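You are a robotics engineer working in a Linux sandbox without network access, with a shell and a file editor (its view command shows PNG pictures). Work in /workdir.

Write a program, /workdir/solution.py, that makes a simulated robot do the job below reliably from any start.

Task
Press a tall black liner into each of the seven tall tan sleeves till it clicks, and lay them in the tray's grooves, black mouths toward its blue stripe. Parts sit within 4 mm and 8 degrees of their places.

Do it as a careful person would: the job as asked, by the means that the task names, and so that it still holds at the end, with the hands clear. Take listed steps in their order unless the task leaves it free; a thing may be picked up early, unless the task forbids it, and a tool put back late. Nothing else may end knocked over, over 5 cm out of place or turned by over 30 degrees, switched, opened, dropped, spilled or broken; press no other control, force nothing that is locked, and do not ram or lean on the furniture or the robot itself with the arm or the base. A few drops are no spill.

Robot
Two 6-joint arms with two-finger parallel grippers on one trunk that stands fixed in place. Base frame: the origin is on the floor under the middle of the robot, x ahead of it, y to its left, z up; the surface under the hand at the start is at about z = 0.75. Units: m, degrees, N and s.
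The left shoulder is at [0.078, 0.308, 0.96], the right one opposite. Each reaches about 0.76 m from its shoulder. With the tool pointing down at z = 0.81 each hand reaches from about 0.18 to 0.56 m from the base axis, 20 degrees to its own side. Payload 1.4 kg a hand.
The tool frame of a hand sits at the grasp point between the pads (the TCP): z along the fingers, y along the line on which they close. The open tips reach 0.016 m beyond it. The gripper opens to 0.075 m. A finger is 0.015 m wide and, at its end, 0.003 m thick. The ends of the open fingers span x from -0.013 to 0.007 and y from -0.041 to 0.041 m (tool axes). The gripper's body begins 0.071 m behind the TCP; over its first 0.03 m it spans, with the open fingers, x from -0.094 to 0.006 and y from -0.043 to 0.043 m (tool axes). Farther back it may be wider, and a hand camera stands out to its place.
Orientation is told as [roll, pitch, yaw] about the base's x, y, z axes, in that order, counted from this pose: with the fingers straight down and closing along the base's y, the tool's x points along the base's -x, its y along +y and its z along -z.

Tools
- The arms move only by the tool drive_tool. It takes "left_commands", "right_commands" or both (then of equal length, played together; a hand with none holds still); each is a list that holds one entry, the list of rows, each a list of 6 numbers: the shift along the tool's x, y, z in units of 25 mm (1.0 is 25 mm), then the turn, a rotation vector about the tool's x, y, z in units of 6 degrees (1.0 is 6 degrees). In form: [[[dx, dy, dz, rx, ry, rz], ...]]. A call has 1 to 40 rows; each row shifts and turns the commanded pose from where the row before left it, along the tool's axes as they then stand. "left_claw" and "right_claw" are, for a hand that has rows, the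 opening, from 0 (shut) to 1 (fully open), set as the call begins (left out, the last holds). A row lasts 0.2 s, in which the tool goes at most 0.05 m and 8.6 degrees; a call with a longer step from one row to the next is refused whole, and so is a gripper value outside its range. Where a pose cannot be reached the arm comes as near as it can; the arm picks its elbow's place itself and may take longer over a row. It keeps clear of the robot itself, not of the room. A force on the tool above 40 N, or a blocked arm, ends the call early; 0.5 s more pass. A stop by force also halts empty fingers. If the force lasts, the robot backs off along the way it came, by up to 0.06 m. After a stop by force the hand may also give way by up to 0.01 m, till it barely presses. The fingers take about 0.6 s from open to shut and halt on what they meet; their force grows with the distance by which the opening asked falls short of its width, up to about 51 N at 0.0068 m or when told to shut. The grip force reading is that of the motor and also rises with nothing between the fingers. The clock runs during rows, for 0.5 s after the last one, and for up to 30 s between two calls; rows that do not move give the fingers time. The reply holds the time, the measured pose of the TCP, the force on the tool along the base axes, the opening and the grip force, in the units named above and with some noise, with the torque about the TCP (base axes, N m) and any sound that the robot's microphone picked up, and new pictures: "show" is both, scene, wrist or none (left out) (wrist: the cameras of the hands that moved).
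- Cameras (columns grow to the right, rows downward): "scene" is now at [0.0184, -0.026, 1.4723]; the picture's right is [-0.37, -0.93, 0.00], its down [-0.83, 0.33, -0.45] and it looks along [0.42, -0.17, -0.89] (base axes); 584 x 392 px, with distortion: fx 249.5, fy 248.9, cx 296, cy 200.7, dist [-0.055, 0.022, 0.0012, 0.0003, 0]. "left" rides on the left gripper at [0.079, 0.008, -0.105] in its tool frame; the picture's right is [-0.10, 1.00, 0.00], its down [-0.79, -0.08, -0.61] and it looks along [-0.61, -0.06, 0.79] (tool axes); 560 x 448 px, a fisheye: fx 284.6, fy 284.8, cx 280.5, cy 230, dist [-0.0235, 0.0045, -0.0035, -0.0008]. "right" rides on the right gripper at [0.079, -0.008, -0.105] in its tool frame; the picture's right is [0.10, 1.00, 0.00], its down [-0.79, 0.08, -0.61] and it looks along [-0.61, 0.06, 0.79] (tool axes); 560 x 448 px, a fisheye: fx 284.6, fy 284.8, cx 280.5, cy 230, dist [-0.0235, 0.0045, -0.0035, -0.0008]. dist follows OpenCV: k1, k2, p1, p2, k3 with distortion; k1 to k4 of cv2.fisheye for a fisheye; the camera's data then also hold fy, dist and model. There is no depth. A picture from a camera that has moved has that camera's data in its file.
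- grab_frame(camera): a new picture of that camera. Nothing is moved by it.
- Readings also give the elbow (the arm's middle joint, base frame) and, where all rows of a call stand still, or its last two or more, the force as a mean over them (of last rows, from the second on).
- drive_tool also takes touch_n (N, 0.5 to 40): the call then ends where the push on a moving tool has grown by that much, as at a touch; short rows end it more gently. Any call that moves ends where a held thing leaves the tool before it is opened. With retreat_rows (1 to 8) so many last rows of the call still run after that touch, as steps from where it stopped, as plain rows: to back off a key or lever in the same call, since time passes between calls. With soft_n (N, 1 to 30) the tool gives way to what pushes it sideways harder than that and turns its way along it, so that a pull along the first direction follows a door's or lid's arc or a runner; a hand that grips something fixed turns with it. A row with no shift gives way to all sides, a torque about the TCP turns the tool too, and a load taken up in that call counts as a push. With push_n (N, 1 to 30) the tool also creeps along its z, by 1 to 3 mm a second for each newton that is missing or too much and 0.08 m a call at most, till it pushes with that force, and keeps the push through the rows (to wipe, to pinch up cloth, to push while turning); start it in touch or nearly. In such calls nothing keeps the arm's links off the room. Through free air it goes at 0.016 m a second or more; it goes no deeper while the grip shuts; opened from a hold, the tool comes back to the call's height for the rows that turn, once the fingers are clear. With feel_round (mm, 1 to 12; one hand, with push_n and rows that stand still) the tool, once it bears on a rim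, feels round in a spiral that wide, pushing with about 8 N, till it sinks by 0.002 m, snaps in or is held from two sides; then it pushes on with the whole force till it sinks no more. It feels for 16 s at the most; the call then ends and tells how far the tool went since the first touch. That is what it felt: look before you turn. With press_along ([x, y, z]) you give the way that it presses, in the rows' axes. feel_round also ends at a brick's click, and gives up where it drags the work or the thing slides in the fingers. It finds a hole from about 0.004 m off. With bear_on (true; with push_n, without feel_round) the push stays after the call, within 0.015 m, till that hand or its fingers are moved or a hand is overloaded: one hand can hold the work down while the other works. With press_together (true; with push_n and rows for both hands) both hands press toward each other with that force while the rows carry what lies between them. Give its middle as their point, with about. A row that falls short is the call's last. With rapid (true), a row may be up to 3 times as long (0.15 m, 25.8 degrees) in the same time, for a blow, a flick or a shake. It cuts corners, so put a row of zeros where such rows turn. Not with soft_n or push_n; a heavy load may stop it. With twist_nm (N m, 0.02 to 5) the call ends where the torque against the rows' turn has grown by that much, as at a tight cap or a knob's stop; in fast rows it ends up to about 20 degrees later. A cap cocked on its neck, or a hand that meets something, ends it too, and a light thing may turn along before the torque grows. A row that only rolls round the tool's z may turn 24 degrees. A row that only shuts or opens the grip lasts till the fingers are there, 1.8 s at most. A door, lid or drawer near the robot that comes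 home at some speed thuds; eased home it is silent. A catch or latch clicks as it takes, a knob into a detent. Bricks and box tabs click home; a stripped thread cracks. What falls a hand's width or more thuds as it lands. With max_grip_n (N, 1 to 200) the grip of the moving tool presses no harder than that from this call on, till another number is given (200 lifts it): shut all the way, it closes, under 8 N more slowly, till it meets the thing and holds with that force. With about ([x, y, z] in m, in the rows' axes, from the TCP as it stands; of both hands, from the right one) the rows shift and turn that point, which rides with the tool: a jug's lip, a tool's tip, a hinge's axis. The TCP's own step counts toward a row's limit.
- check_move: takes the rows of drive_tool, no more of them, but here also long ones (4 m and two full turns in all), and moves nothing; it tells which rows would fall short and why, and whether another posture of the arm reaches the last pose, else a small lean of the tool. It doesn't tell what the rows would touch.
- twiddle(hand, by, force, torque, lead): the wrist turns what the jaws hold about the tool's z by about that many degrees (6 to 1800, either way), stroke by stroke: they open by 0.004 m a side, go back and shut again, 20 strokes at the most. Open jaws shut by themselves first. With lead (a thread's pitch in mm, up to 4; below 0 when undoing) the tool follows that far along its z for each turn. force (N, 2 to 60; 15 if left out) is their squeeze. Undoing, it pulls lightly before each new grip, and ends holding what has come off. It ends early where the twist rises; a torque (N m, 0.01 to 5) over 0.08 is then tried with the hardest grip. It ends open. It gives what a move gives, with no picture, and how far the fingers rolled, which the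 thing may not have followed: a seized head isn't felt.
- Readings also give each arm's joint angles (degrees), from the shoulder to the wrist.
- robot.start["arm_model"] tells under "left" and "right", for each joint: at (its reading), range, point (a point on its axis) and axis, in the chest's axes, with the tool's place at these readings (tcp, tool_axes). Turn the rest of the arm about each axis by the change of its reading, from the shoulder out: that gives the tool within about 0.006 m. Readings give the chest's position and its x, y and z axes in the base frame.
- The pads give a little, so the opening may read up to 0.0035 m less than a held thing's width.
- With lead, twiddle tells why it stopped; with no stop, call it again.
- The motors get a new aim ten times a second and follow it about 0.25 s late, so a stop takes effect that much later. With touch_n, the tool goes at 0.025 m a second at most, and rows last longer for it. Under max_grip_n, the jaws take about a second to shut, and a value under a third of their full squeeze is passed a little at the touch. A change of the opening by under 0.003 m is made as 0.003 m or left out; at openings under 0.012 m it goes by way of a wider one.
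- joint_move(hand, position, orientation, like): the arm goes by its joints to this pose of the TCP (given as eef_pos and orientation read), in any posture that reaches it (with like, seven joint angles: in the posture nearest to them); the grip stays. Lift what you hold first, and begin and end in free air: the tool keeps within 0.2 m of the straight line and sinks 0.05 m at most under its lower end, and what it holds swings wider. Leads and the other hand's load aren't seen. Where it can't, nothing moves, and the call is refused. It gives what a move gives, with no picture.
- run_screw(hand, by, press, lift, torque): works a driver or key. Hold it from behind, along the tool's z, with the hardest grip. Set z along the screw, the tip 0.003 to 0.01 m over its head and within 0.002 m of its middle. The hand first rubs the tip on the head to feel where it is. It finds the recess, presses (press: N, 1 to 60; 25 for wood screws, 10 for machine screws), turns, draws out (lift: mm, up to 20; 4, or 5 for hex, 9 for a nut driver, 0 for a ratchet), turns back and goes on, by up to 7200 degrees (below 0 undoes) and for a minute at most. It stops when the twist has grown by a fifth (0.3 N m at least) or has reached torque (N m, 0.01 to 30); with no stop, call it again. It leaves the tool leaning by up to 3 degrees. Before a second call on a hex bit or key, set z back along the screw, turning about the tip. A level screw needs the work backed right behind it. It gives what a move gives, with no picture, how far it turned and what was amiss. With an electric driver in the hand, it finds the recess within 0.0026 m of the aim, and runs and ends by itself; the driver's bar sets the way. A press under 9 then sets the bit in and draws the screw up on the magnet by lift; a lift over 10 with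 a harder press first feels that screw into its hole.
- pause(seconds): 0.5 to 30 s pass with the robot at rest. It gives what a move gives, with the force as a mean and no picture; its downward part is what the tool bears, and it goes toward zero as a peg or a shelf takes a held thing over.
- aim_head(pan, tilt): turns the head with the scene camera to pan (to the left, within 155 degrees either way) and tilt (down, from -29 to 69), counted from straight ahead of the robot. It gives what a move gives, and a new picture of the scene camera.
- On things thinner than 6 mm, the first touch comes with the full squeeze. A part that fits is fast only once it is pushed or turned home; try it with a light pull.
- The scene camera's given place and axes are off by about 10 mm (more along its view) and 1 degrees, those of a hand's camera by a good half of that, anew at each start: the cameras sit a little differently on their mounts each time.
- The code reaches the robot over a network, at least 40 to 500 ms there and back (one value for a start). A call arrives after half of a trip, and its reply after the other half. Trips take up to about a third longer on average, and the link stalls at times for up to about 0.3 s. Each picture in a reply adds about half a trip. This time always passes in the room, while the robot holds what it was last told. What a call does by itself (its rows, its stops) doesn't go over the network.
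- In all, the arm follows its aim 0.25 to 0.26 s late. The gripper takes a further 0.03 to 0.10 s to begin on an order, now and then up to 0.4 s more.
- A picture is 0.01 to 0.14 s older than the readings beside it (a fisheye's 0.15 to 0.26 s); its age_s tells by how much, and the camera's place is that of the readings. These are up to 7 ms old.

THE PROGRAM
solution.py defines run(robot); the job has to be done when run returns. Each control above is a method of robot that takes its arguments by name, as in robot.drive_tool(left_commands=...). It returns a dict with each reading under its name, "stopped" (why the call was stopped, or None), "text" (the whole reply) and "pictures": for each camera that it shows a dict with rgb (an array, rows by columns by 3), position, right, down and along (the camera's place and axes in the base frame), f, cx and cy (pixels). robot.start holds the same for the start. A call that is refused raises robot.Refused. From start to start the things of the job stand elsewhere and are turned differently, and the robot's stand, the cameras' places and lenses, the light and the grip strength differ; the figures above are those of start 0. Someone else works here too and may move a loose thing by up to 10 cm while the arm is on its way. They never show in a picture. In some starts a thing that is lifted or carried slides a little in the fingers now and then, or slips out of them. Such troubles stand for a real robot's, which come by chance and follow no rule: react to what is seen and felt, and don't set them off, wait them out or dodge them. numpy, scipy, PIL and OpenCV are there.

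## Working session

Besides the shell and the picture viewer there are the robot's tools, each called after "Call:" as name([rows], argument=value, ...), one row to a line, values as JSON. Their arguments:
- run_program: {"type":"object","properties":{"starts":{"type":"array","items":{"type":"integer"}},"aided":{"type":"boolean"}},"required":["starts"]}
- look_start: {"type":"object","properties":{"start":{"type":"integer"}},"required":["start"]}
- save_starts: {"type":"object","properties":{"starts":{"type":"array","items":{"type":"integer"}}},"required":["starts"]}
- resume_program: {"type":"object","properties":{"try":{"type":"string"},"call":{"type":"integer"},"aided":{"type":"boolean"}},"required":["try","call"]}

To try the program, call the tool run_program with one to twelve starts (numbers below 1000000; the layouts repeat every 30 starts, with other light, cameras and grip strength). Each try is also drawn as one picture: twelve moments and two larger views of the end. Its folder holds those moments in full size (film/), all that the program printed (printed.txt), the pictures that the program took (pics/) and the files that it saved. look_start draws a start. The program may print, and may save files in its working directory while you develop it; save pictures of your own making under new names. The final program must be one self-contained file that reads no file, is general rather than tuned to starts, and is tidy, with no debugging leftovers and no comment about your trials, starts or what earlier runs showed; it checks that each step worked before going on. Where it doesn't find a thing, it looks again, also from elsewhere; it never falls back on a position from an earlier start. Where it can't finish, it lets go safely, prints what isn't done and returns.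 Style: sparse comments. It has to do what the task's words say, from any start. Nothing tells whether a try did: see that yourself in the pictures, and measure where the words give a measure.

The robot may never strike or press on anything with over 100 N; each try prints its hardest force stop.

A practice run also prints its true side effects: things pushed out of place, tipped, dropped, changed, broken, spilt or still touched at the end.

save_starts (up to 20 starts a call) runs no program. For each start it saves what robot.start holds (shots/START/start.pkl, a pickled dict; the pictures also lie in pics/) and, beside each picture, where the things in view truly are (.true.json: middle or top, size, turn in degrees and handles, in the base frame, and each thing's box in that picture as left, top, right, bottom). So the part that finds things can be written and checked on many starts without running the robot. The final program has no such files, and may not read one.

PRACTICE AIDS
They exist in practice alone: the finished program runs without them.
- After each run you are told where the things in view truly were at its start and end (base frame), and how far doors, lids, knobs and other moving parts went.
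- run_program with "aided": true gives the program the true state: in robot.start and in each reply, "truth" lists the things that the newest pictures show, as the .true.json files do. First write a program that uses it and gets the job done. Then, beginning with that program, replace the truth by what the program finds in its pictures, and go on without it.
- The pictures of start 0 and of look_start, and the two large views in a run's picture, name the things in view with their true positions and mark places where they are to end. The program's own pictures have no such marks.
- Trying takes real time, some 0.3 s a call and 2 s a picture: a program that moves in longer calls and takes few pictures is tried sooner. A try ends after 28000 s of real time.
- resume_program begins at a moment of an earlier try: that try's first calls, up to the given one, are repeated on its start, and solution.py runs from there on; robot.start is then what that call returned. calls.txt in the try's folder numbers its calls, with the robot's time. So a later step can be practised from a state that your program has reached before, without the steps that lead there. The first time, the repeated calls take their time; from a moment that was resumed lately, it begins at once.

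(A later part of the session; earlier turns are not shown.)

View /workdir/view/m0.png

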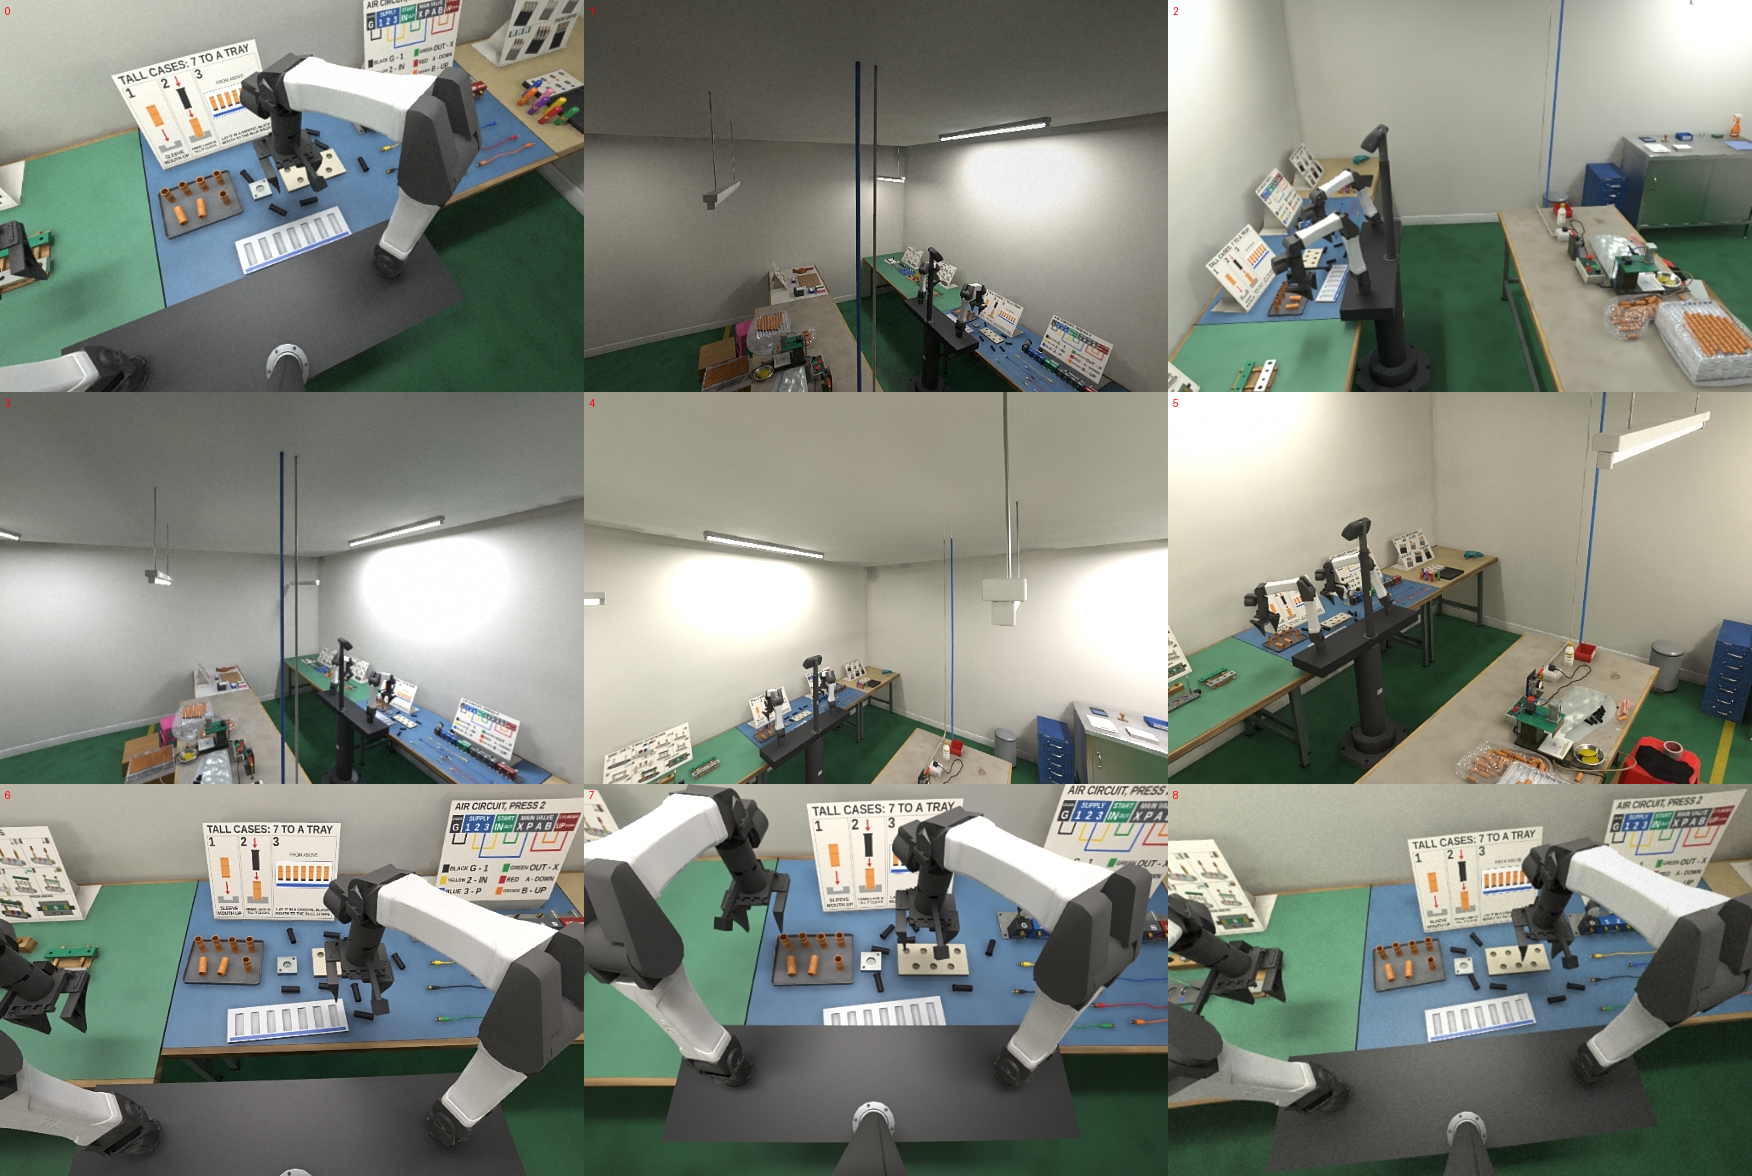

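View /workdir/view/m1.png

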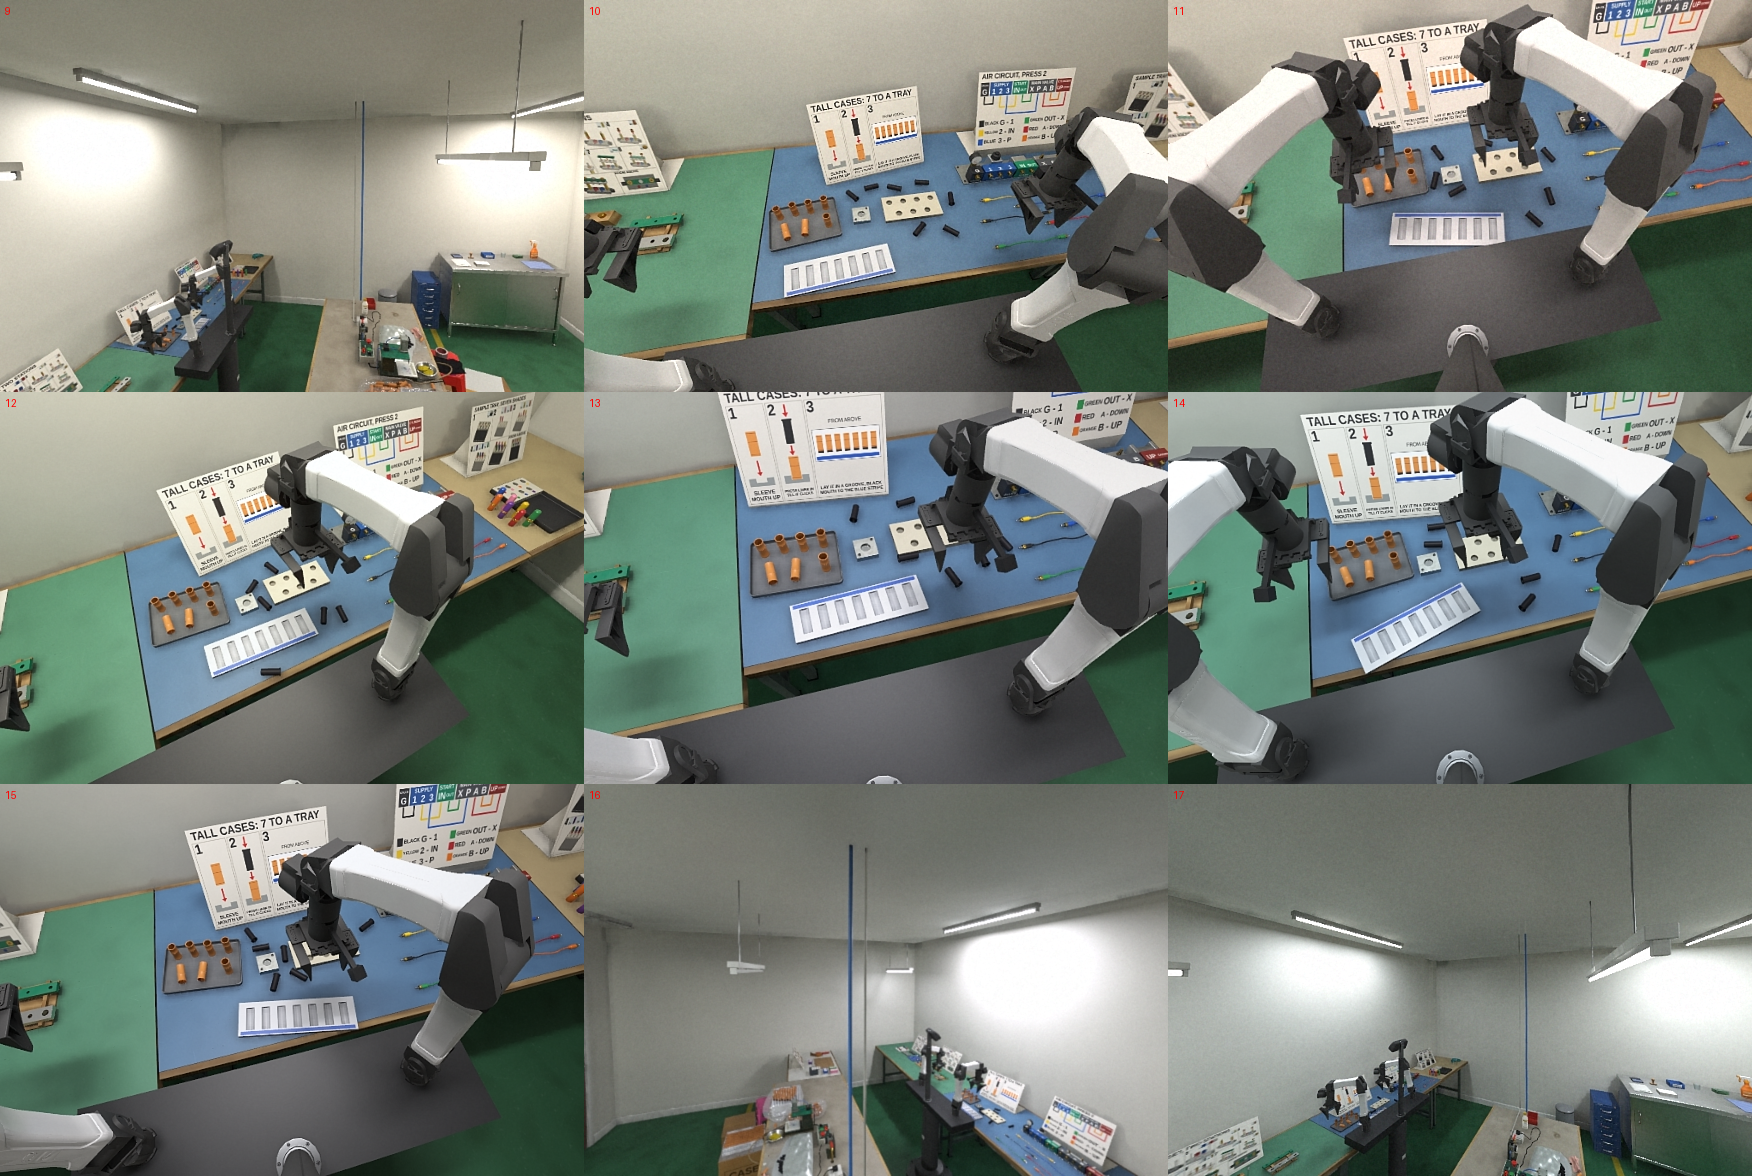

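```bash
cd /workdir; cat > lay.py <<'E'
import json,pickle,numpy as np
import sys
for s in range(40):
    th=[]
    for c in ['scene','right','left']:
        for t in json.load(open(f'shots/{s}/pics/000_{c}.true.json'))['things']:
            if not any(u['name']==t['name'] and u['centre']==t['centre'] for u in th): th.append(t)
    d=pickle.load(open(f'shots/{s}/start.pkl','rb'))
    sc=d['pictures']['scene']
    print('==',s,'cam',sc['position'],sc['rgb'].shape,sc['f'],'head' if 'head pan, tilt' in d else '', 'R',d['right_eef_pos'],'L',d['left_eef_pos'], d['pictures']['right']['rgb'].shape,d['pictures']['right']['f'],d['pictures']['right']['model'])
    for n in sorted(set(t['name'] for t in th)):
        print('  ',n,' '.join('(%.3f %.3f %.3f y%d t%d)'%(*t['centre'],t['yaw'],t['tilt']) for t in th if t['name']==n))
E
python3 lay.py | head -170
```

```text
== 0 cam [ 0.0184 -0.026   1.4723] (392, 584, 3) 249.5 head R [0.2982, -0.1509, 0.967] L [0.2863, 0.4272, 0.9643] (448, 560, 3) 284.6 fisheye
   liner rack (0.440 -0.275 0.758 y-90 t0)
   striped grooved tray (0.238 -0.129 0.756 y-91 t0)
   tall black liner (0.491 -0.065 0.760 y-79 t88) (0.340 -0.117 0.761 y-140 t88) (0.523 -0.350 0.760 y-53 t88) (0.590 -0.346 0.761 y-127 t88) (0.333 -0.219 0.761 y-95 t88) (0.522 -0.139 0.761 y-167 t88) (0.395 -0.449 0.761 y-4 t88)
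   tall tan sleeve (0.503 0.184 0.783 y-89 t0) (0.507 0.130 0.783 y-89 t0) (0.503 0.076 0.783 y-89 t0) (0.507 0.022 0.783 y-89 t0) (0.429 0.022 0.783 y-89 t0) (0.431 0.165 0.766 y-80 t90) (0.432 0.101 0.766 y-95 t90)
== 1 cam [-1.4213 -1.8288  2.3281] (392, 584, 3) 252.4  R [0.3387, -0.2016, 0.9661] L [0.2855, 0.4269, 0.9629] (448, 560, 3) 284.6 fisheye
   liner rack (0.440 -0.325 0.758 y-90 t0)
   striped grooved tray (0.284 -0.041 0.756 y-87 t0)
   tall black liner (0.493 -0.476 0.761 y-33 t88) (0.523 -0.178 0.761 y51 t88) (0.310 -0.458 0.761 y-110 t88) (0.540 -0.383 0.761 y94 t88) (0.241 -0.256 0.761 y-6 t88) (0.381 -0.494 0.761 y70 t88) (0.319 -0.322 0.761 y-105 t88)
   tall tan sleeve (0.496 0.133 0.783 y-87 t0) (0.502 0.079 0.783 y-87 t0) (0.500 0.025 0.783 y-87 t0) (0.506 -0.029 0.783 y-87 t0) (0.428 -0.032 0.783 y-87 t0) (0.425 0.112 0.766 y-78 t90) (0.428 0.047 0.766 y-93 t90)
== 2 cam [-0.2769  2.0885  2.155 ] (392, 584, 3) 448.6  R [0.2672, -0.0572, 0.9661] L [0.2458, 0.4838, 0.9977] (448, 560, 3) 284.6 fisheye
   liner rack (0.440 -0.175 0.758 y-90 t0)
   striped grooved tray (0.264 0.067 0.756 y-95 t0)
   tall black liner (0.376 -0.273 0.761 y-91 t88) (0.509 -0.020 0.761 y120 t88) (0.317 -0.142 0.761 y21 t88) (0.529 -0.145 0.761 y85 t88) (0.305 -0.323 0.761 y-144 t88) (0.221 -0.286 0.761 y133 t88) (0.244 -0.212 0.761 y83 t88)
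   tall tan sleeve (0.501 0.286 0.783 y-90 t0) (0.504 0.232 0.783 y-90 t0) (0.500 0.178 0.783 y-90 t0) (0.503 0.124 0.783 y-90 t0) (0.425 0.125 0.783 y-90 t0) (0.429 0.268 0.766 y-81 t90) (0.429 0.204 0.766 y-96 t90)
== 3 cam [-1.4291 -1.8867  2.1114] (392, 584, 3) 232.2  R [0.3172, -0.234, 0.9653] L [0.3, 0.3999, 0.9628] (448, 560, 3) 284.6 fisheye
   liner rack (0.490 -0.325 0.758 y-90 t0)
   striped grooved tray (0.335 -0.140 0.756 y-90 t0)
   tall black liner (0.281 -0.441 0.761 y24 t88) (0.372 -0.408 0.761 y-26 t88) (0.657 -0.303 0.761 y-40 t88) (0.414 -0.245 0.761 y-114 t88) (0.562 -0.185 0.761 y13 t88) (0.594 -0.405 0.761 y-78 t88) (0.249 -0.191 0.760 y134 t88)
   tall tan sleeve (0.545 0.114 0.783 y-87 t0) (0.551 0.060 0.783 y-87 t0) (0.550 0.006 0.783 y-87 t0) (0.556 -0.048 0.783 y-87 t0) (0.478 -0.051 0.783 y-87 t0) (0.474 0.092 0.766 y-78 t90) (0.478 0.028 0.766 y-93 t90)
== 4 cam [-1.687   1.2667  2.176 ] (392, 584, 3) 211.8  R [0.2936, -0.4138, 0.9645] L [0.3258, 0.2215, 0.9661] (448, 560, 3) 284.6 fisheye
   black hose plug (0.338 -0.424 0.756 y-178 t90)
   striped grooved tray (0.258 0.014 0.756 y104 t0)
   tall black liner (0.542 -0.048 0.761 y94 t88) (0.581 0.147 0.761 y-68 t88) (0.402 -0.358 0.761 y-68 t88) (0.548 -0.155 0.761 y83 t88) (0.459 -0.053 0.761 y12 t88) (0.580 -0.256 0.761 y-173 t88) (0.582 -0.324 0.761 y83 t88)
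   tall tan sleeve (0.501 0.286 0.783 y-90 t0) (0.504 0.232 0.783 y-90 t0) (0.500 0.178 0.783 y-90 t0) (0.503 0.124 0.783 y-90 t0) (0.425 0.125 0.783 y-90 t0) (0.429 0.268 0.766 y-81 t90) (0.429 0.204 0.766 y-96 t90)
== 5 cam [-1.9998  1.9971  2.3022] (392, 584, 3) 506.0  R [0.3192, -0.0966, 0.9653] L [0.2572, 0.4717, 1.0092] (448, 560, 3) 284.6 fisheye
   liner rack (0.440 -0.175 0.758 y-90 t0)
   striped grooved tray (0.276 0.020 0.756 y-89 t0)
   tall black liner (0.403 -0.044 0.761 y6 t88) (0.556 -0.085 0.761 y69 t88) (0.513 0.035 0.761 y-161 t88) (0.441 -0.317 0.760 y80 t88) (0.401 -0.326 0.760 y-128 t88) (0.312 -0.247 0.761 y-18 t88) (0.491 -0.040 0.761 y15 t88)
   tall tan sleeve (0.546 0.294 0.783 y-92 t0) (0.547 0.240 0.783 y-92 t0) (0.541 0.186 0.783 y-92 t0) (0.542 0.132 0.783 y-92 t0) (0.464 0.135 0.783 y-92 t0) (0.474 0.279 0.766 y-83 t90) (0.471 0.214 0.766 y-98 t90)
== 6 cam [ 0.0292 -0.0026  1.4774] (392, 584, 3) 282.2 head R [0.3047, -0.1341, 0.9657] L [0.2545, 0.4731, 0.9635] (448, 560, 3) 284.6 fisheye
   liner rack (0.540 -0.175 0.758 y-90 t0)
   striped grooved tray (0.347 0.013 0.756 y-86 t0)
   tall black liner (0.353 -0.202 0.761 y74 t88) (0.534 -0.341 0.761 y-161 t88) (0.451 -0.110 0.761 y81 t88) (0.650 -0.007 0.761 y-166 t88) (0.445 0.001 0.761 y-92 t88) (0.426 -0.192 0.761 y-174 t88) (0.651 -0.141 0.761 y76 t88)
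   tall tan sleeve (0.609 0.286 0.783 y-94 t0) (0.608 0.231 0.783 y-94 t0) (0.601 0.178 0.783 y-94 t0) (0.600 0.124 0.783 y-94 t0) (0.522 0.130 0.783 y-94 t0) (0.536 0.273 0.766 y-85 t90) (0.532 0.208 0.766 y-100 t90)
== 7 cam [ 1.8200e-02 -3.0000e-04  1.4682e+00] (392, 584, 3) 267.4 head R [0.3161, -0.1064, 0.9652] L [0.3631, 0.2483, 0.9651] (448, 560, 3) 284.6 fisheye
   grey sleeve tray (0.391 0.181 0.758 y-88 t0)
   striped grooved tray (0.203 -0.029 0.756 y-83 t0)
   tall black liner (0.297 -0.256 0.761 y-92 t88) (0.421 -0.019 0.761 y-101 t88) (0.312 -0.013 0.761 y-167 t88) (0.457 -0.099 0.761 y96 t88) (0.488 -0.042 0.761 y-38 t88) (0.518 -0.124 0.761 y-156 t88) (0.434 -0.363 0.761 y-25 t88)
   tall tan sleeve (0.435 0.263 0.783 y-88 t0) (0.440 0.209 0.783 y-88 t0) (0.437 0.155 0.783 y-88 t0) (0.441 0.101 0.783 y-88 t0) (0.363 0.100 0.783 y-88 t0) (0.364 0.244 0.766 y-79 t90) (0.366 0.179 0.766 y-94 t90)
== 8 cam [ 0.022  -0.006   1.4712] (392, 584, 3) 241.0 head R [0.3286, -0.2183, 0.9652] L [0.2784, 0.4425, 0.9646] (448, 560, 3) 284.6 fisheye
   liner rack (0.440 -0.225 0.758 y-90 t0)
   striped grooved tray (0.249 -0.072 0.756 y-86 t0)
   tall black liner (0.370 -0.068 0.760 y100 t88) (0.535 -0.097 0.761 y-151 t88) (0.498 -0.027 0.761 y72 t88) (0.318 -0.399 0.761 y-104 t88) (0.281 -0.324 0.761 y-85 t88) (0.530 -0.298 0.761 y61 t88) (0.345 -0.145 0.761 y-101 t88)
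   tall tan sleeve (0.499 0.232 0.783 y-85 t0) (0.507 0.178 0.783 y-85 t0) (0.508 0.124 0.783 y-85 t0) (0.516 0.071 0.783 y-85 t0) (0.438 0.065 0.783 y-85 t0) (0.430 0.208 0.766 y-76 t90) (0.435 0.144 0.766 y-91 t90)
== 9 cam [-0.9772  1.9299  2.1768] (392, 584, 3) 293.1  R [0.297, -0.1513, 0.9654] L [0.2829, 0.4289, 0.9616] (448, 560, 3) 284.6 fisheye
   silver punch plate (0.470 0.572 0.772 y-90 t0)
   striped grooved tray (0.335 -0.140 0.756 y-90 t0)
   tall black liner (0.582 -0.261 0.761 y-104 t88) (0.246 -0.170 0.761 y-36 t88) (0.517 -0.483 0.761 y-21 t88) (0.445 -0.191 0.761 y0 t88) (0.603 -0.104 0.761 y114 t88) (0.538 -0.125 0.761 y-92 t88) (0.385 -0.352 0.761 y0 t88)
   tall tan sleeve (0.549 0.144 0.783 y-90 t0) (0.552 0.090 0.783 y-90 t0) (0.549 0.036 0.783 y-90 t0) (0.552 -0.018 0.783 y-90 t0) (0.474 -0.017 0.783 y-90 t0) (0.478 0.126 0.766 y-81 t90) (0.478 0.062 0.766 y-96 t90)
== 10 cam [ 0.037  -0.0135  1.4871] (392, 584, 3) 248.3 head R [0.2639, -0.4573, 1.0] L [0.2606, 0.4669, 1.0094] (448, 560, 3) 284.6 fisheye
   green hose plug (0.335 -0.474 0.756 y-178 t90)
   striped grooved tray (0.341 0.050 0.756 y-85 t0)
   tall black liner (0.656 -0.095 0.761 y-79 t88) (0.441 -0.228 0.761 y132 t88) (0.554 -0.381 0.761 y-13 t88) (0.625 -0.016 0.761 y36 t88) (0.639 -0.181 0.761 y63 t88) (0.649 -0.295 0.761 y-101 t88) (0.417 -0.334 0.761 y-132 t88)
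   tall tan sleeve (0.566 0.245 0.783 y-83 t0) (0.576 0.191 0.783 y-83 t0) (0.578 0.137 0.783 y-83 t0) (0.588 0.084 0.783 y-83 t0) (0.510 0.076 0.783 y-83 t0) (0.497 0.219 0.766 y-74 t90) (0.505 0.155 0.766 y-89 t90)
== 11 cam [ 0.0194 -0.0119  1.4699] (392, 584, 3) 261.6 head R [0.3022, -0.1404, 1.0133] L [0.3036, 0.1374, 0.991] (448, 560, 3) 284.6 fisheye
   grey sleeve tray (0.464 0.160 0.758 y-88 t0)
   striped grooved tray (0.256 0.001 0.756 y79 t0)
   tall black liner (0.524 -0.010 0.761 y-157 t88) (0.299 -0.324 0.761 y-180 t88) (0.421 0.015 0.761 y159 t88) (0.446 -0.369 0.761 y-157 t88) (0.537 -0.173 0.761 y-120 t88) (0.372 -0.048 0.761 y110 t88) (0.236 -0.255 0.761 y-146 t88)
   tall tan sleeve (0.508 0.243 0.783 y-88 t0) (0.512 0.189 0.783 y-88 t0) (0.510 0.135 0.783 y-88 t0) (0.515 0.081 0.783 y-88 t0) (0.437 0.080 0.783 y-88 t0) (0.437 0.223 0.766 y-79 t90) (0.439 0.159 0.766 y-94 t90)
== 12 cam [ 0.024  -0.0351  1.4806] (392, 584, 3) 260.3 head R [0.3161, -0.2369, 1.0187] L [0.2843, 0.4298, 0.963] (448, 560, 3) 284.6 fisheye
   liner rack (0.490 -0.275 0.758 y-90 t0)
   striped grooved tray (0.340 -0.086 0.756 y-92 t0)
   tall black liner (0.583 -0.221 0.761 y-158 t88) (0.458 -0.143 0.761 y16 t88) (0.601 -0.373 0.761 y-43 t88) (0.312 -0.349 0.761 y174 t88) (0.332 -0.294 0.761 y149 t88) (0.535 -0.128 0.760 y45 t88) (0.241 -0.073 0.761 y64 t88)
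   tall tan sleeve (0.586 0.168 0.783 y-95 t0) (0.584 0.114 0.783 y-95 t0) (0.576 0.060 0.783 y-95 t0) (0.574 0.006 0.783 y-95 t0) (0.497 0.014 0.783 y-95 t0) (0.513 0.156 0.766 y-86 t90) (0.507 0.092 0.766 y-101 t90)
== 13 cam [ 0.0235 -0.0184  1.4744] (392, 584, 3) 324.1 head R [0.3163, -0.2356, 0.9664] L [0.2822, 0.429, 0.9652] (448, 560, 3) 284.6 fisheye
   liner rack (0.540 -0.275 0.758 y-90 t0)
   striped grooved tray (0.362 -0.037 0.756 y92 t0)
   tall black liner (0.639 -0.378 0.761 y174 t88) (0.431 -0.390 0.761 y0 t88) (0.461 -0.467 0.761 y-162 t88) (0.661 -0.086 0.761 y-20 t88) (0.478 -0.195 0.760 y-13 t88) (0.667 -0.242 0.761 y-80 t88) (0.391 -0.292 0.761 y14 t88)
   tall tan sleeve (0.582 0.180 0.783 y-93 t0) (0.582 0.126 0.783 y-93 t0) (0.575 0.073 0.783 y-93 t0) (0.575 0.019 0.783 y-93 t0) (0.498 0.024 0.783 y-93 t0) (0.510 0.167 0.766 y-84 t90) (0.506 0.103 0.766 y-99 t90)
== 14 cam [ 0.0207 -0.0175  1.4718] (392, 584, 3) 287.4 head R [0.3043, -0.1354, 1.0144] L [0.3695, 0.2088, 0.9662] (448, 560, 3) 284.6 fisheye
   grey sleeve tray (0.523 0.133 0.758 y-85 t0)
   striped grooved tray (0.303 0.027 0.756 y106 t0)
   tall black liner (0.361 -0.312 0.761 y-87 t88) (0.544 -0.066 0.761 y76 t88) (0.567 -0.185 0.777 y-166 t0) (0.456 -0.433 0.761 y146 t88) (0.604 -0.254 0.761 y4 t88) (0.609 -0.090 0.761 y-93 t88) (0.293 -0.276 0.761 y-56 t88)
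   tall tan sleeve (0.562 0.217 0.783 y-85 t0) (0.569 0.164 0.783 y-85 t0) (0.570 0.110 0.783 y-85 t0) (0.577 0.056 0.783 y-85 t0) (0.499 0.051 0.783 y-85 t0) (0.492 0.194 0.766 y-76 t90) (0.497 0.130 0.766 y-91 t90)
== 15 cam [ 0.0217 -0.0173  1.4726] (392, 584, 3) 275.2 head R [0.2982, -0.1505, 0.9666] L [0.2575, 0.4713, 1.0087] (448, 560, 3) 284.6 fisheye
   liner rack (0.490 -0.225 0.758 y-90 t0)
   striped grooved tray (0.288 -0.086 0.756 y-101 t0)
   tall black liner (0.604 -0.009 0.761 y20 t88) (0.543 -0.032 0.761 y87 t88) (0.500 -0.100 0.761 y173 t88) (0.415 -0.124 0.761 y-137 t88) (0.408 -0.048 0.761 y154 t88) (0.544 -0.394 0.761 y116 t88) (0.613 -0.225 0.761 y-77 t88)
   tall tan sleeve (0.580 0.231 0.783 y-97 t0) (0.577 0.177 0.783 y-97 t0) (0.567 0.124 0.783 y-97 t0) (0.563 0.070 0.783 y-97 t0) (0.486 0.080 0.783 y-97 t0) (0.507 0.222 0.766 y-88 t90) (0.499 0.158 0.766 y-103 t90)
== 16 cam [-1.2972 -1.9546  2.1488] (392, 584, 3) 236.0  R [0.2925, -0.2639, 1.0335] L [0.3028, 0.396, 0.9639] (448, 560, 3) 284.6 fisheye
   silver punch plate (0.470 0.572 0.772 y-90 t0)
   striped grooved tray (0.335 -0.140 0.756 y-90 t0)
   tall black liner (0.524 -0.500 0.761 y3 t88) (0.243 -0.192 0.761 y151 t88) (0.469 -0.199 0.761 y-2 t88) (0.614 -0.258 0.761 y123 t88) (0.397 -0.386 0.761 y21 t88) (0.423 -0.244 0.761 y-87 t88) (0.561 -0.287 0.761 y90 t88)
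   tall tan sleeve (0.535 0.130 0.783 y-85 t0) (0.542 0.076 0.783 y-85 t0) (0.543 0.022 0.783 y-85 t0) (0.550 -0.032 0.783 y-85 t0) (0.472 -0.037 0.783 y-85 t0) (0.465 0.106 0.766 y-76 t90) (0.470 0.042 0.766 y-91 t90)
== 17 cam [-1.4592  1.4995  2.044 ] (392, 584, 3) 201.4  R [0.3057, -0.1321, 0.9931] L [0.249, 0.4789, 1.0249] (448, 560, 3) 284.6 fisheye
   liner rack (0.440 -0.175 0.758 y-90 t0)
   striped grooved tray (0.291 0.025 0.756 y88 t0)
   tall black liner (0.481 0.009 0.761 y-109 t88) (0.376 -0.027 0.761 y-92 t88) (0.396 0.063 0.760 y-29 t88) (0.554 -0.259 0.761 y172 t88) (0.329 -0.307 0.761 y-13 t88) (0.554 -0.038 0.761 y-146 t88) (0.209 -0.058 0.760 y-84 t88)
   tall tan sleeve (0.506 0.295 0.783 y-89 t0) (0.510 0.241 0.783 y-89 t0) (0.506 0.187 0.783 y-89 t0) (0.510 0.133 0.783 y-89 t0) (0.432 0.133 0.783 y-89 t0) (0.435 0.276 0.766 y-80 t90) (0.435 0.212 0.766 y-95 t90)
== 18 cam [ 0.0235 -0.0068  1.4726] (392, 584, 3) 307.3 head R [0.3102, -0.1208, 0.9654] L [0.2836, 0.1772, 1.013] (448, 560, 3) 284.6 fisheye
   liner rack (0.440 -0.175 0.758 y-90 t0)
   striped grooved tray (0.261 0.013 0.756 y-92 t0)
   tall black liner (0.358 0.006 0.761 y-89 t88) (0.543 -0.065 0.761 y-155 t88) (0.261 -0.250 0.761 y-6 t88) (0.614 -0.253 0.761 y21 t88) (0.575 -0.009 0.761 y-13 t88) (0.578 -0.188 0.761 y148 t88) (0.491 0.006 0.761 y95 t88)
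   tall tan sleeve (0.529 0.255 0.783 y-92 t0) (0.530 0.201 0.783 y-92 t0) (0.524 0.147 0.783 y-92 t0) (0.526 0.093 0.783 y-92 t0) (0.448 0.096 0.783 y-92 t0) (0.457 0.240 0.766 y-83 t90) (0.454 0.175 0.766 y-98 t90)
== 19 cam [-0.1556  1.6625  2.3272] (392, 584, 3) 407.7  R [0.2617, -0.4613, 0.9657] L [0.2609, 0.4614, 1.0088] (448, 560, 3) 284.6 fisheye
   green hose plug (0.335 -0.474 0.756 y-178 t90)
   striped grooved tray (0.358 0.086 0.756 y-89 t0)
   tall black liner (0.657 -0.155 0.761 y103 t88) (0.443 -0.256 0.761 y-113 t88) (0.452 -0.058 0.761 y-65 t88) (0.648 -0.364 0.761 y177 t88) (0.383 -0.260 0.761 y-98 t88) (0.683 -0.246 0.761 y-116 t88) (0.347 -0.162 0.761 y-107 t88)
   tall tan sleeve (0.593 0.238 0.783 y-88 t0) (0.599 0.184 0.783 y-88 t0) (0.597 0.130 0.783 y-88 t0) (0.602 0.076 0.783 y-88 t0) (0.524 0.074 0.783 y-88 t0) (0.523 0.217 0.766 y-79 t90) (0.525 0.153 0.766 y-94 t90)
== 20 cam [-1.3302  1.5048  2.0311] (392, 584, 3) 200.5  R [0.349, -0.1828, 0.9654] L [0.2648, 0.4568, 1.0039] (448, 560, 3) 284.6 fisheye
   liner rack (0.490 -0.225 0.758 y-90 t0)
   striped grooved tray (0.323 -0.007 0.756 y-85 t0)
   tall black liner (0.530 -0.078 0.761 y22 t88) (0.357 -0.203 0.760 y-6 t88) (0.596 -0.271 0.761 y30 t88) (0.446 -0.397 0.761 y-95 t88) (0.605 -0.196 0.761 y43 t88) (0.507 -0.436 0.761 y-73 t88) (0.430 -0.056 0.761 y65 t88)
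   tall tan sleeve (0.568 0.238 0.783 y-93 t0) (0.568 0.183 0.783 y-93 t0) (0.561 0.130 0.783 y-93 t0) (0.561 0.076 0.783 y-93 t0) (0.483 0.081 0.783 y-93 t0) (0.495 0.224 0.766 y-84 t90) (0.491 0.160 0.766 y-99 t90)
== 21 cam [-1.2186 -1.8507  2.2949] (392, 584, 3) 255.4  R [0.2644, -0.0783, 1.0238] L [0.2589, 0.4678, 0.966] (448, 560, 3) 284.6 fisheye
   liner rack (0.490 -0.175 0.758 y-90 t0)
   silver punch plate (0.470 0.722 0.772 y-90 t0)
   striped grooved tray (0.326 0.103 0.756 y-87 t0)
   tall black liner (0.615 -0.232 0.761 y-127 t88) (0.335 -0.353 0.761 y71 t88) (0.387 -0.132 0.761 y-170 t88) (0.598 -0.156 0.761 y-131 t88) (0.267 -0.217 0.761 y-149 t88) (0.570 -0.014 0.761 y122 t88) (0.562 -0.251 0.761 y-99 t88)
   tall tan sleeve (0.557 0.271 0.783 y-95 t0) (0.555 0.217 0.783 y-95 t0) (0.544 0.109 0.783 y-95 t0) (0.466 0.118 0.783 y-95 t0) (0.484 0.260 0.766 y-86 t90) (0.478 0.196 0.766 y-101 t90)
== 22 cam [ 0.0262 -0.0146  1.476 ] (392, 584, 3) 272.7 head R [0.3054, -0.1332, 1.0137] L [0.2563, 0.4722, 0.9657] (448, 560, 3) 284.6 fisheye
   liner rack (0.446 -0.215 0.758 y-79 t0)
   striped grooved tray (0.283 0.049 0.756 y-81 t0)
   tall black liner (0.514 -0.217 0.760 y18 t88) (0.461 -0.035 0.761 y-20 t88) (0.575 -0.171 0.761 y-16 t88) (0.562 0.002 0.761 y-101 t88) (0.456 -0.380 0.761 y29 t88) (0.555 -0.070 0.761 y-10 t88) (0.408 -0.054 0.761 y-21 t88)
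   tall tan sleeve (0.520 0.279 0.783 y-79 t0) (0.533 0.227 0.783 y-79 t0) (0.539 0.173 0.783 y-79 t0) (0.552 0.121 0.783 y-79 t0) (0.475 0.107 0.783 y-79 t0) (0.453 0.249 0.766 y-70 t90) (0.464 0.186 0.766 y-85 t90)
== 23 cam [ 1.9900e-02 -4.0000e-04  1.4694e+00] (392, 584, 3) 244.2 head R [0.3066, -0.1347, 0.9658] L [0.2596, 0.4661, 0.9968] (448, 560, 3) 284.6 fisheye
   liner rack (0.440 -0.225 0.758 y-90 t0)
   striped grooved tray (0.287 -0.013 0.756 y-90 t0)
   tall black liner (0.345 -0.392 0.761 y179 t88) (0.198 -0.031 0.761 y-66 t88) (0.515 -0.054 0.761 y-70 t88) (0.554 -0.148 0.761 y-132 t88) (0.543 -0.259 0.761 y-123 t88) (0.579 -0.370 0.761 y-17 t88) (0.419 0.007 0.761 y12 t88)
   tall tan sleeve (0.501 0.236 0.783 y-90 t0) (0.504 0.182 0.783 y-90 t0) (0.500 0.128 0.783 y-90 t0) (0.503 0.074 0.783 y-90 t0) (0.425 0.075 0.783 y-90 t0) (0.429 0.218 0.766 y-81 t90) (0.429 0.154 0.766 y-96 t90)
== 24 cam [ 0.0236 -0.0301  1.4764] (392, 584, 3) 234.3 head R [0.2578, -0.4691, 1.0093] L [0.2679, 0.4581, 0.9993] (448, 560, 3) 284.6 fisheye
   green hose plug (0.285 -0.474 0.756 y-178 t90)
   striped grooved tray (0.313 -0.056 0.756 y-87 t0)
   tall black liner (0.417 -0.195 0.761 y90 t88) (0.552 -0.045 0.761 y128 t88) (0.392 -0.383 0.761 y-21 t88) (0.616 -0.117 0.761 y-7 t88) (0.656 -0.280 0.761 y-124 t88) (0.594 -0.183 0.761 y-147 t88) (0.348 -0.260 0.761 y-169 t88)
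   tall tan sleeve (0.546 0.239 0.783 y-87 t0) (0.552 0.185 0.783 y-87 t0) (0.551 0.131 0.783 y-87 t0) (0.557 0.077 0.783 y-87 t0) (0.479 0.074 0.783 y-87 t0) (0.475 0.217 0.766 y-78 t90) (0.479 0.153 0.766 y-93 t90)
== 25 cam [-1.403  -1.8111  2.228 ] (392, 584, 3) 268.1  R [0.268, -0.0537, 0.9661] L [0.3474, 0.1885, 0.9662] (448, 560, 3) 284.6 fisheye
   grey sleeve tray (0.469 0.251 0.758 y-99 t0)
   striped grooved tray (0.285 0.141 0.756 y-91 t0)
   tall black liner (0.583 0.042 0.761 y125 t88) (0.349 -0.069 0.761 y16 t88) (0.292 -0.201 0.761 y-119 t88) (0.419 -0.137 0.761 y-87 t88) (0.444 -0.313 0.761 y-95 t88) (0.595 -0.125 0.761 y-78 t88) (0.527 0.015 0.761 y81 t88)
   tall tan sleeve (0.527 0.324 0.783 y-99 t0) (0.522 0.270 0.783 y-99 t0) (0.509 0.217 0.783 y-99 t0) (0.503 0.163 0.783 y-99 t0) (0.427 0.177 0.783 y-99 t0) (0.454 0.318 0.766 y-90 t90) (0.443 0.254 0.766 y-105 t90)
== 26 cam [-1.5088 -1.7502  2.3347] (392, 584, 3) 262.1  R [0.3199, -0.2307, 0.9654] L [0.291, 0.4179, 0.9886] (448, 560, 3) 284.6 fisheye
   liner rack (0.490 -0.325 0.758 y-90 t0)
   striped grooved tray (0.314 -0.138 0.756 y-90 t0)
   tall black liner (0.326 -0.386 0.761 y-170 t88) (0.600 -0.142 0.761 y-153 t88) (0.388 -0.378 0.761 y65 t88) (0.605 -0.279 0.761 y43 t88) (0.413 -0.299 0.760 y162 t88) (0.512 -0.453 0.760 y-84 t88) (0.631 -0.381 0.761 y71 t88)
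   tall tan sleeve (0.536 0.141 0.783 y-91 t0) (0.538 0.087 0.783 y-91 t0) (0.533 0.033 0.783 y-91 t0) (0.535 -0.021 0.783 y-91 t0) (0.457 -0.018 0.783 y-91 t0) (0.464 0.125 0.766 y-82 t90) (0.463 0.061 0.766 y-97 t90)
== 27 cam [ 0.018  -0.0157  1.4694] (392, 584, 3) 324.5 head R [0.327, -0.222, 0.9959] L [0.2806, 0.4364, 0.9645] (448, 560, 3) 284.6 fisheye
   liner rack (0.390 -0.225 0.758 y-90 t0)
   striped grooved tray (0.223 -0.099 0.756 y85 t0)
   tall black liner (0.525 -0.214 0.761 y42 t88) (0.488 -0.069 0.761 y-50 t88) (0.204 -0.361 0.761 y-90 t88) (0.496 -0.293 0.761 y31 t88) (0.287 -0.352 0.761 y156 t88) (0.326 -0.013 0.761 y-100 t88) (0.317 -0.140 0.761 y-91 t88)
   tall tan sleeve (0.456 0.244 0.783 y-86 t0) (0.463 0.191 0.783 y-86 t0) (0.463 0.137 0.783 y-86 t0) (0.470 0.083 0.783 y-86 t0) (0.392 0.078 0.783 y-86 t0) (0.386 0.222 0.766 y-77 t90) (0.390 0.157 0.766 y-92 t90)
== 28 cam [-1.2685  1.3856  2.3195] (392, 584, 3) 204.4  R [0.3443, -0.1913, 0.9661] L [0.314, 0.1116, 0.9666] (448, 560, 3) 284.6 fisheye
   liner rack (0.440 -0.275 0.758 y-90 t0)
   striped grooved tray (0.267 -0.060 0.756 y89 t0)
   tall black liner (0.555 -0.091 0.761 y150 t88) (0.566 -0.024 0.761 y-112 t88) (0.550 -0.157 0.761 y173 t88) (0.283 -0.383 0.761 y1 t88) (0.274 -0.310 0.761 y130 t88) (0.473 -0.069 0.760 y-6 t88) (0.408 -0.430 0.761 y-52 t88)
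   tall tan sleeve (0.477 0.194 0.783 y-86 t0) (0.483 0.141 0.783 y-86 t0) (0.483 0.087 0.783 y-86 t0) (0.490 0.033 0.783 y-86 t0) (0.412 0.029 0.783 y-86 t0) (0.406 0.172 0.766 y-77 t90) (0.411 0.108 0.766 y-92 t90)
== 29 cam [ 0.0214 -0.0088  1.4709] (392, 584, 3) 299.3 head R [0.3197, -0.0948, 0.9651] L [0.344, 0.1952, 0.9652] (448, 560, 3) 284.6 fisheye
   grey sleeve tray (0.446 0.158 0.758 y-89 t0)
   striped grooved tray (0.285 -0.040 0.756 y-90 t0)
   tall black liner (0.301 -0.261 0.761 y168 t88) (0.567 0.094 0.761 y-104 t88) (0.522 -0.075 0.761 y100 t88) (0.437 -0.407 0.761 y100 t88) (0.191 -0.102 0.761 y146 t88) (0.218 -0.275 0.761 y18 t88) (0.559 -0.190 0.761 y-92 t88)
   tall tan sleeve (0.491 0.240 0.783 y-89 t0) (0.495 0.186 0.783 y-89 t0) (0.491 0.132 0.783 y-89 t0) (0.495 0.078 0.783 y-89 t0) (0.417 0.078 0.783 y-89 t0) (0.419 0.221 0.766 y-80 t90) (0.420 0.157 0.766 y-95 t90)
== 30 cam [-1.4141  1.8359  2.0768] (392, 584, 3) 286.7  R [0.2947, -0.1575, 0.9968] L [0.2868, 0.4283, 1.0128] (448, 560, 3) 284.6 fisheye
   liner rack (0.440 -0.275 0.758 y-90 t0)
   striped grooved tray (0.238 -0.129 0.756 y-91 t0)
   tall black liner (0.491 -0.065 0.760 y-79 t88) (0.340 -0.117 0.761 y-140 t88) (0.523 -0.350 0.760 y-53 t88) (0.590 -0.346 0.761 y-127 t88) (0.333 -0.219 0.761 y-95 t88) (0.522 -0.139 0.761 y-167 t88) (0.395 -0.449 0.761 y-4 t88)
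   tall tan sleeve (0.503 0.184 0.783 y-89 t0) (0.507 0.130 0.783 y-89 t0) (0.503 0.076 0.783 y-89 t0) (0.507 0.022 0.783 y-89 t0) (0.429 0.022 0.783 y-89 t0) (0.431 0.165 0.766 y-80 t90) (0.432 0.101 0.766 y-95 t90)
== 31 cam [-2.0399 -1.9898  2.3152] (392, 584, 3) 506.0  R [0.3434, -0.194, 0.9661] L [0.3228, 0.0882, 0.966] (448, 560, 3) 284.6 fisheye
   grey sleeve tray (0.454 0.050 0.758 y-87 t0)
   striped grooved tray (0.284 -0.041 0.756 y-87 t0)
   tall black liner (0.493 -0.476 0.761 y-33 t88) (0.523 -0.178 0.761 y51 t88) (0.310 -0.458 0.761 y-110 t88) (0.540 -0.383 0.761 y94 t88) (0.241 -0.256 0.761 y-6 t88) (0.381 -0.494 0.761 y70 t88) (0.319 -0.322 0.761 y-105 t88)
   tall tan sleeve (0.496 0.133 0.783 y-87 t0) (0.502 0.079 0.783 y-87 t0) (0.500 0.025 0.783 y-87 t0) (0.506 -0.029 0.783 y-87 t0) (0.428 -0.032 0.783 y-87 t0) (0.425 0.112 0.766 y-78 t90) (0.428 0.047 0.766 y-93 t90)
== 32 cam [0.0258 0.0021 1.4743] (392, 584, 3) 269.4 head R [0.2651, -0.0695, 0.9999] L [0.2454, 0.4833, 1.0277] (448, 560, 3) 284.6 fisheye
   liner rack (0.440 -0.175 0.758 y-90 t0)
   striped grooved tray (0.264 0.067 0.756 y-95 t0)
   tall black liner (0.375 -0.273 0.761 y-91 t88) (0.509 -0.020 0.761 y120 t88) (0.317 -0.142 0.761 y21 t88) (0.529 -0.145 0.761 y85 t88) (0.304 -0.323 0.761 y-144 t88) (0.221 -0.286 0.761 y133 t88) (0.244 -0.212 0.761 y83 t88)
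   tall tan sleeve (0.501 0.286 0.783 y-90 t0) (0.504 0.232 0.783 y-90 t0) (0.500 0.178 0.783 y-90 t0) (0.503 0.124 0.783 y-90 t0) (0.425 0.125 0.783 y-90 t0) (0.429 0.268 0.766 y-81 t90) (0.429 0.204 0.766 y-96 t90)
== 33 cam [ 0.0298 -0.0242  1.4819] (392, 584, 3) 317.9 head R [0.3081, -0.246, 1.0088] L [0.3, 0.3998, 0.9629] (448, 560, 3) 284.6 fisheye
   silver punch plate (0.470 0.572 0.772 y-90 t0)
   striped grooved tray (0.335 -0.140 0.756 y-90 t0)
   tall black liner (0.281 -0.441 0.761 y24 t88) (0.372 -0.408 0.761 y-26 t88) (0.657 -0.303 0.761 y-40 t88) (0.414 -0.245 0.761 y-114 t88) (0.562 -0.185 0.761 y13 t88) (0.594 -0.405 0.761 y-78 t88) (0.249 -0.191 0.760 y134 t88)Exception ignored on flushing sys.stdout:
BrokenPipeError: [Errno 32] Broken pipe
```

```bash
mkdir -p /workdir/dev && cd /workdir/dev && cat > base.py <<'E'
import numpy as np, cv2, pickle, time
from scipy.spatial.transform import Rotation as Rot
R0 = np.diag([-1., 1., -1.])
def rpy2R(o): return Rot.from_euler('xyz', o, degrees=True).as_matrix() @ R0
def R2rpy(R): return Rot.from_matrix(R @ R0).as_euler('xyz', degrees=True)
def rotv(v): return Rot.from_rotvec(v).as_matrix()
def logR(R): return Rot.from_matrix(R).as_rotvec()
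class Log:
    def __init__(s, robot):
        s.r = robot; s.log = [('start', {}, robot.start)]
    def __call__(s, name, **k):
        try:
            rep = getattr(s.r, name)(**k)
        except s.r.Refused as e:
            print('refused', name, e); return None
        s.log.append((name, k, rep)); return rep
    def save(s, n='log.pkl'): pickle.dump(s.log, open(n, 'wb'))
E
cat > e1.py <<'E'
def run(robot):
    import os
    print(os.getcwd(), os.listdir('.'))
    L = Log(robot)
    def go(h, p, o, pic=True):
        r = L('joint_move', hand=h, position=list(p), orientation=list(o))
        if r is None: return
        print(h, p, o, '->', r[h+'_eef_pos'], r[h+'_orientation'], r[h+'_joint angles'], r[h+'_ft_force'], r['clock'], r['stopped'])
        if pic: L('grab_frame', camera=h)
    r = L('drive_tool', right_commands=[[[0]*6]*3])
    print(r['text'])
    for i in range(3):
        r = L('drive_tool', right_commands=[[[0]*6]*3]); print(r['right_eef_pos'], r['right_orientation'], r['clock'])
    for d in [1,1,1,1,1,1,1,1,-1,-1,-1,-1,-1,-1,-1,-1,-1,-1]:
        r = L('drive_tool', right_commands=[[[0,d*.04,0,0,0,0]]]); print('y', d, r['right_eef_pos'], r['right_orientation'], r['right_ft_force'], r['clock'])
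    for d in [1,1,1,1,1,1,1,1,-1,-1,-1,-1,-1,-1,-1,-1,-1,-1]:
        r = L('drive_tool', right_commands=[[[0,0,d*.04,0,0,0]]]); print('z', d, r['right_eef_pos'], r['right_orientation'], r['right_ft_force'], r['clock'])
    r = L('grab_frame', camera='right'); print(r['text']); print(r.keys())
    go('right', (.30,-.15,.90), (0,0,0))
    go('right', (.24,-.13,.80), (0,0,0))
    go('right', (.33,-.22,.83), (0,0,0))
    go('right', (.33,-.22,.79), (0,0,90))
    go('right', (.33,-.22,.87), (0,0,0), False)
    go('right', (.44,-.08,.87), (0,0,0))
    go('right', (.44,-.08,.80), (0,0,0))
    go('right', (.44,-.08,.87), (0,-30,0))
    go('right', (.43,.02,.86), (0,-10,30))
    go('right', (.36,-.1,.95), (0,0,0))
    go('left', (.43,.13,.90), (0,0,0))
    go('left', (.43,.13,.83), (0,0,0))
    go('left', (.40,.13,.87), (0,-30,-20))
    go('left', (.35,.13,.95), (0,-30,-90))
    L('grab_frame', camera='scene')
    L.save()
E
cat base.py e1.py > ../solution.py
```

```text
(no output)
```

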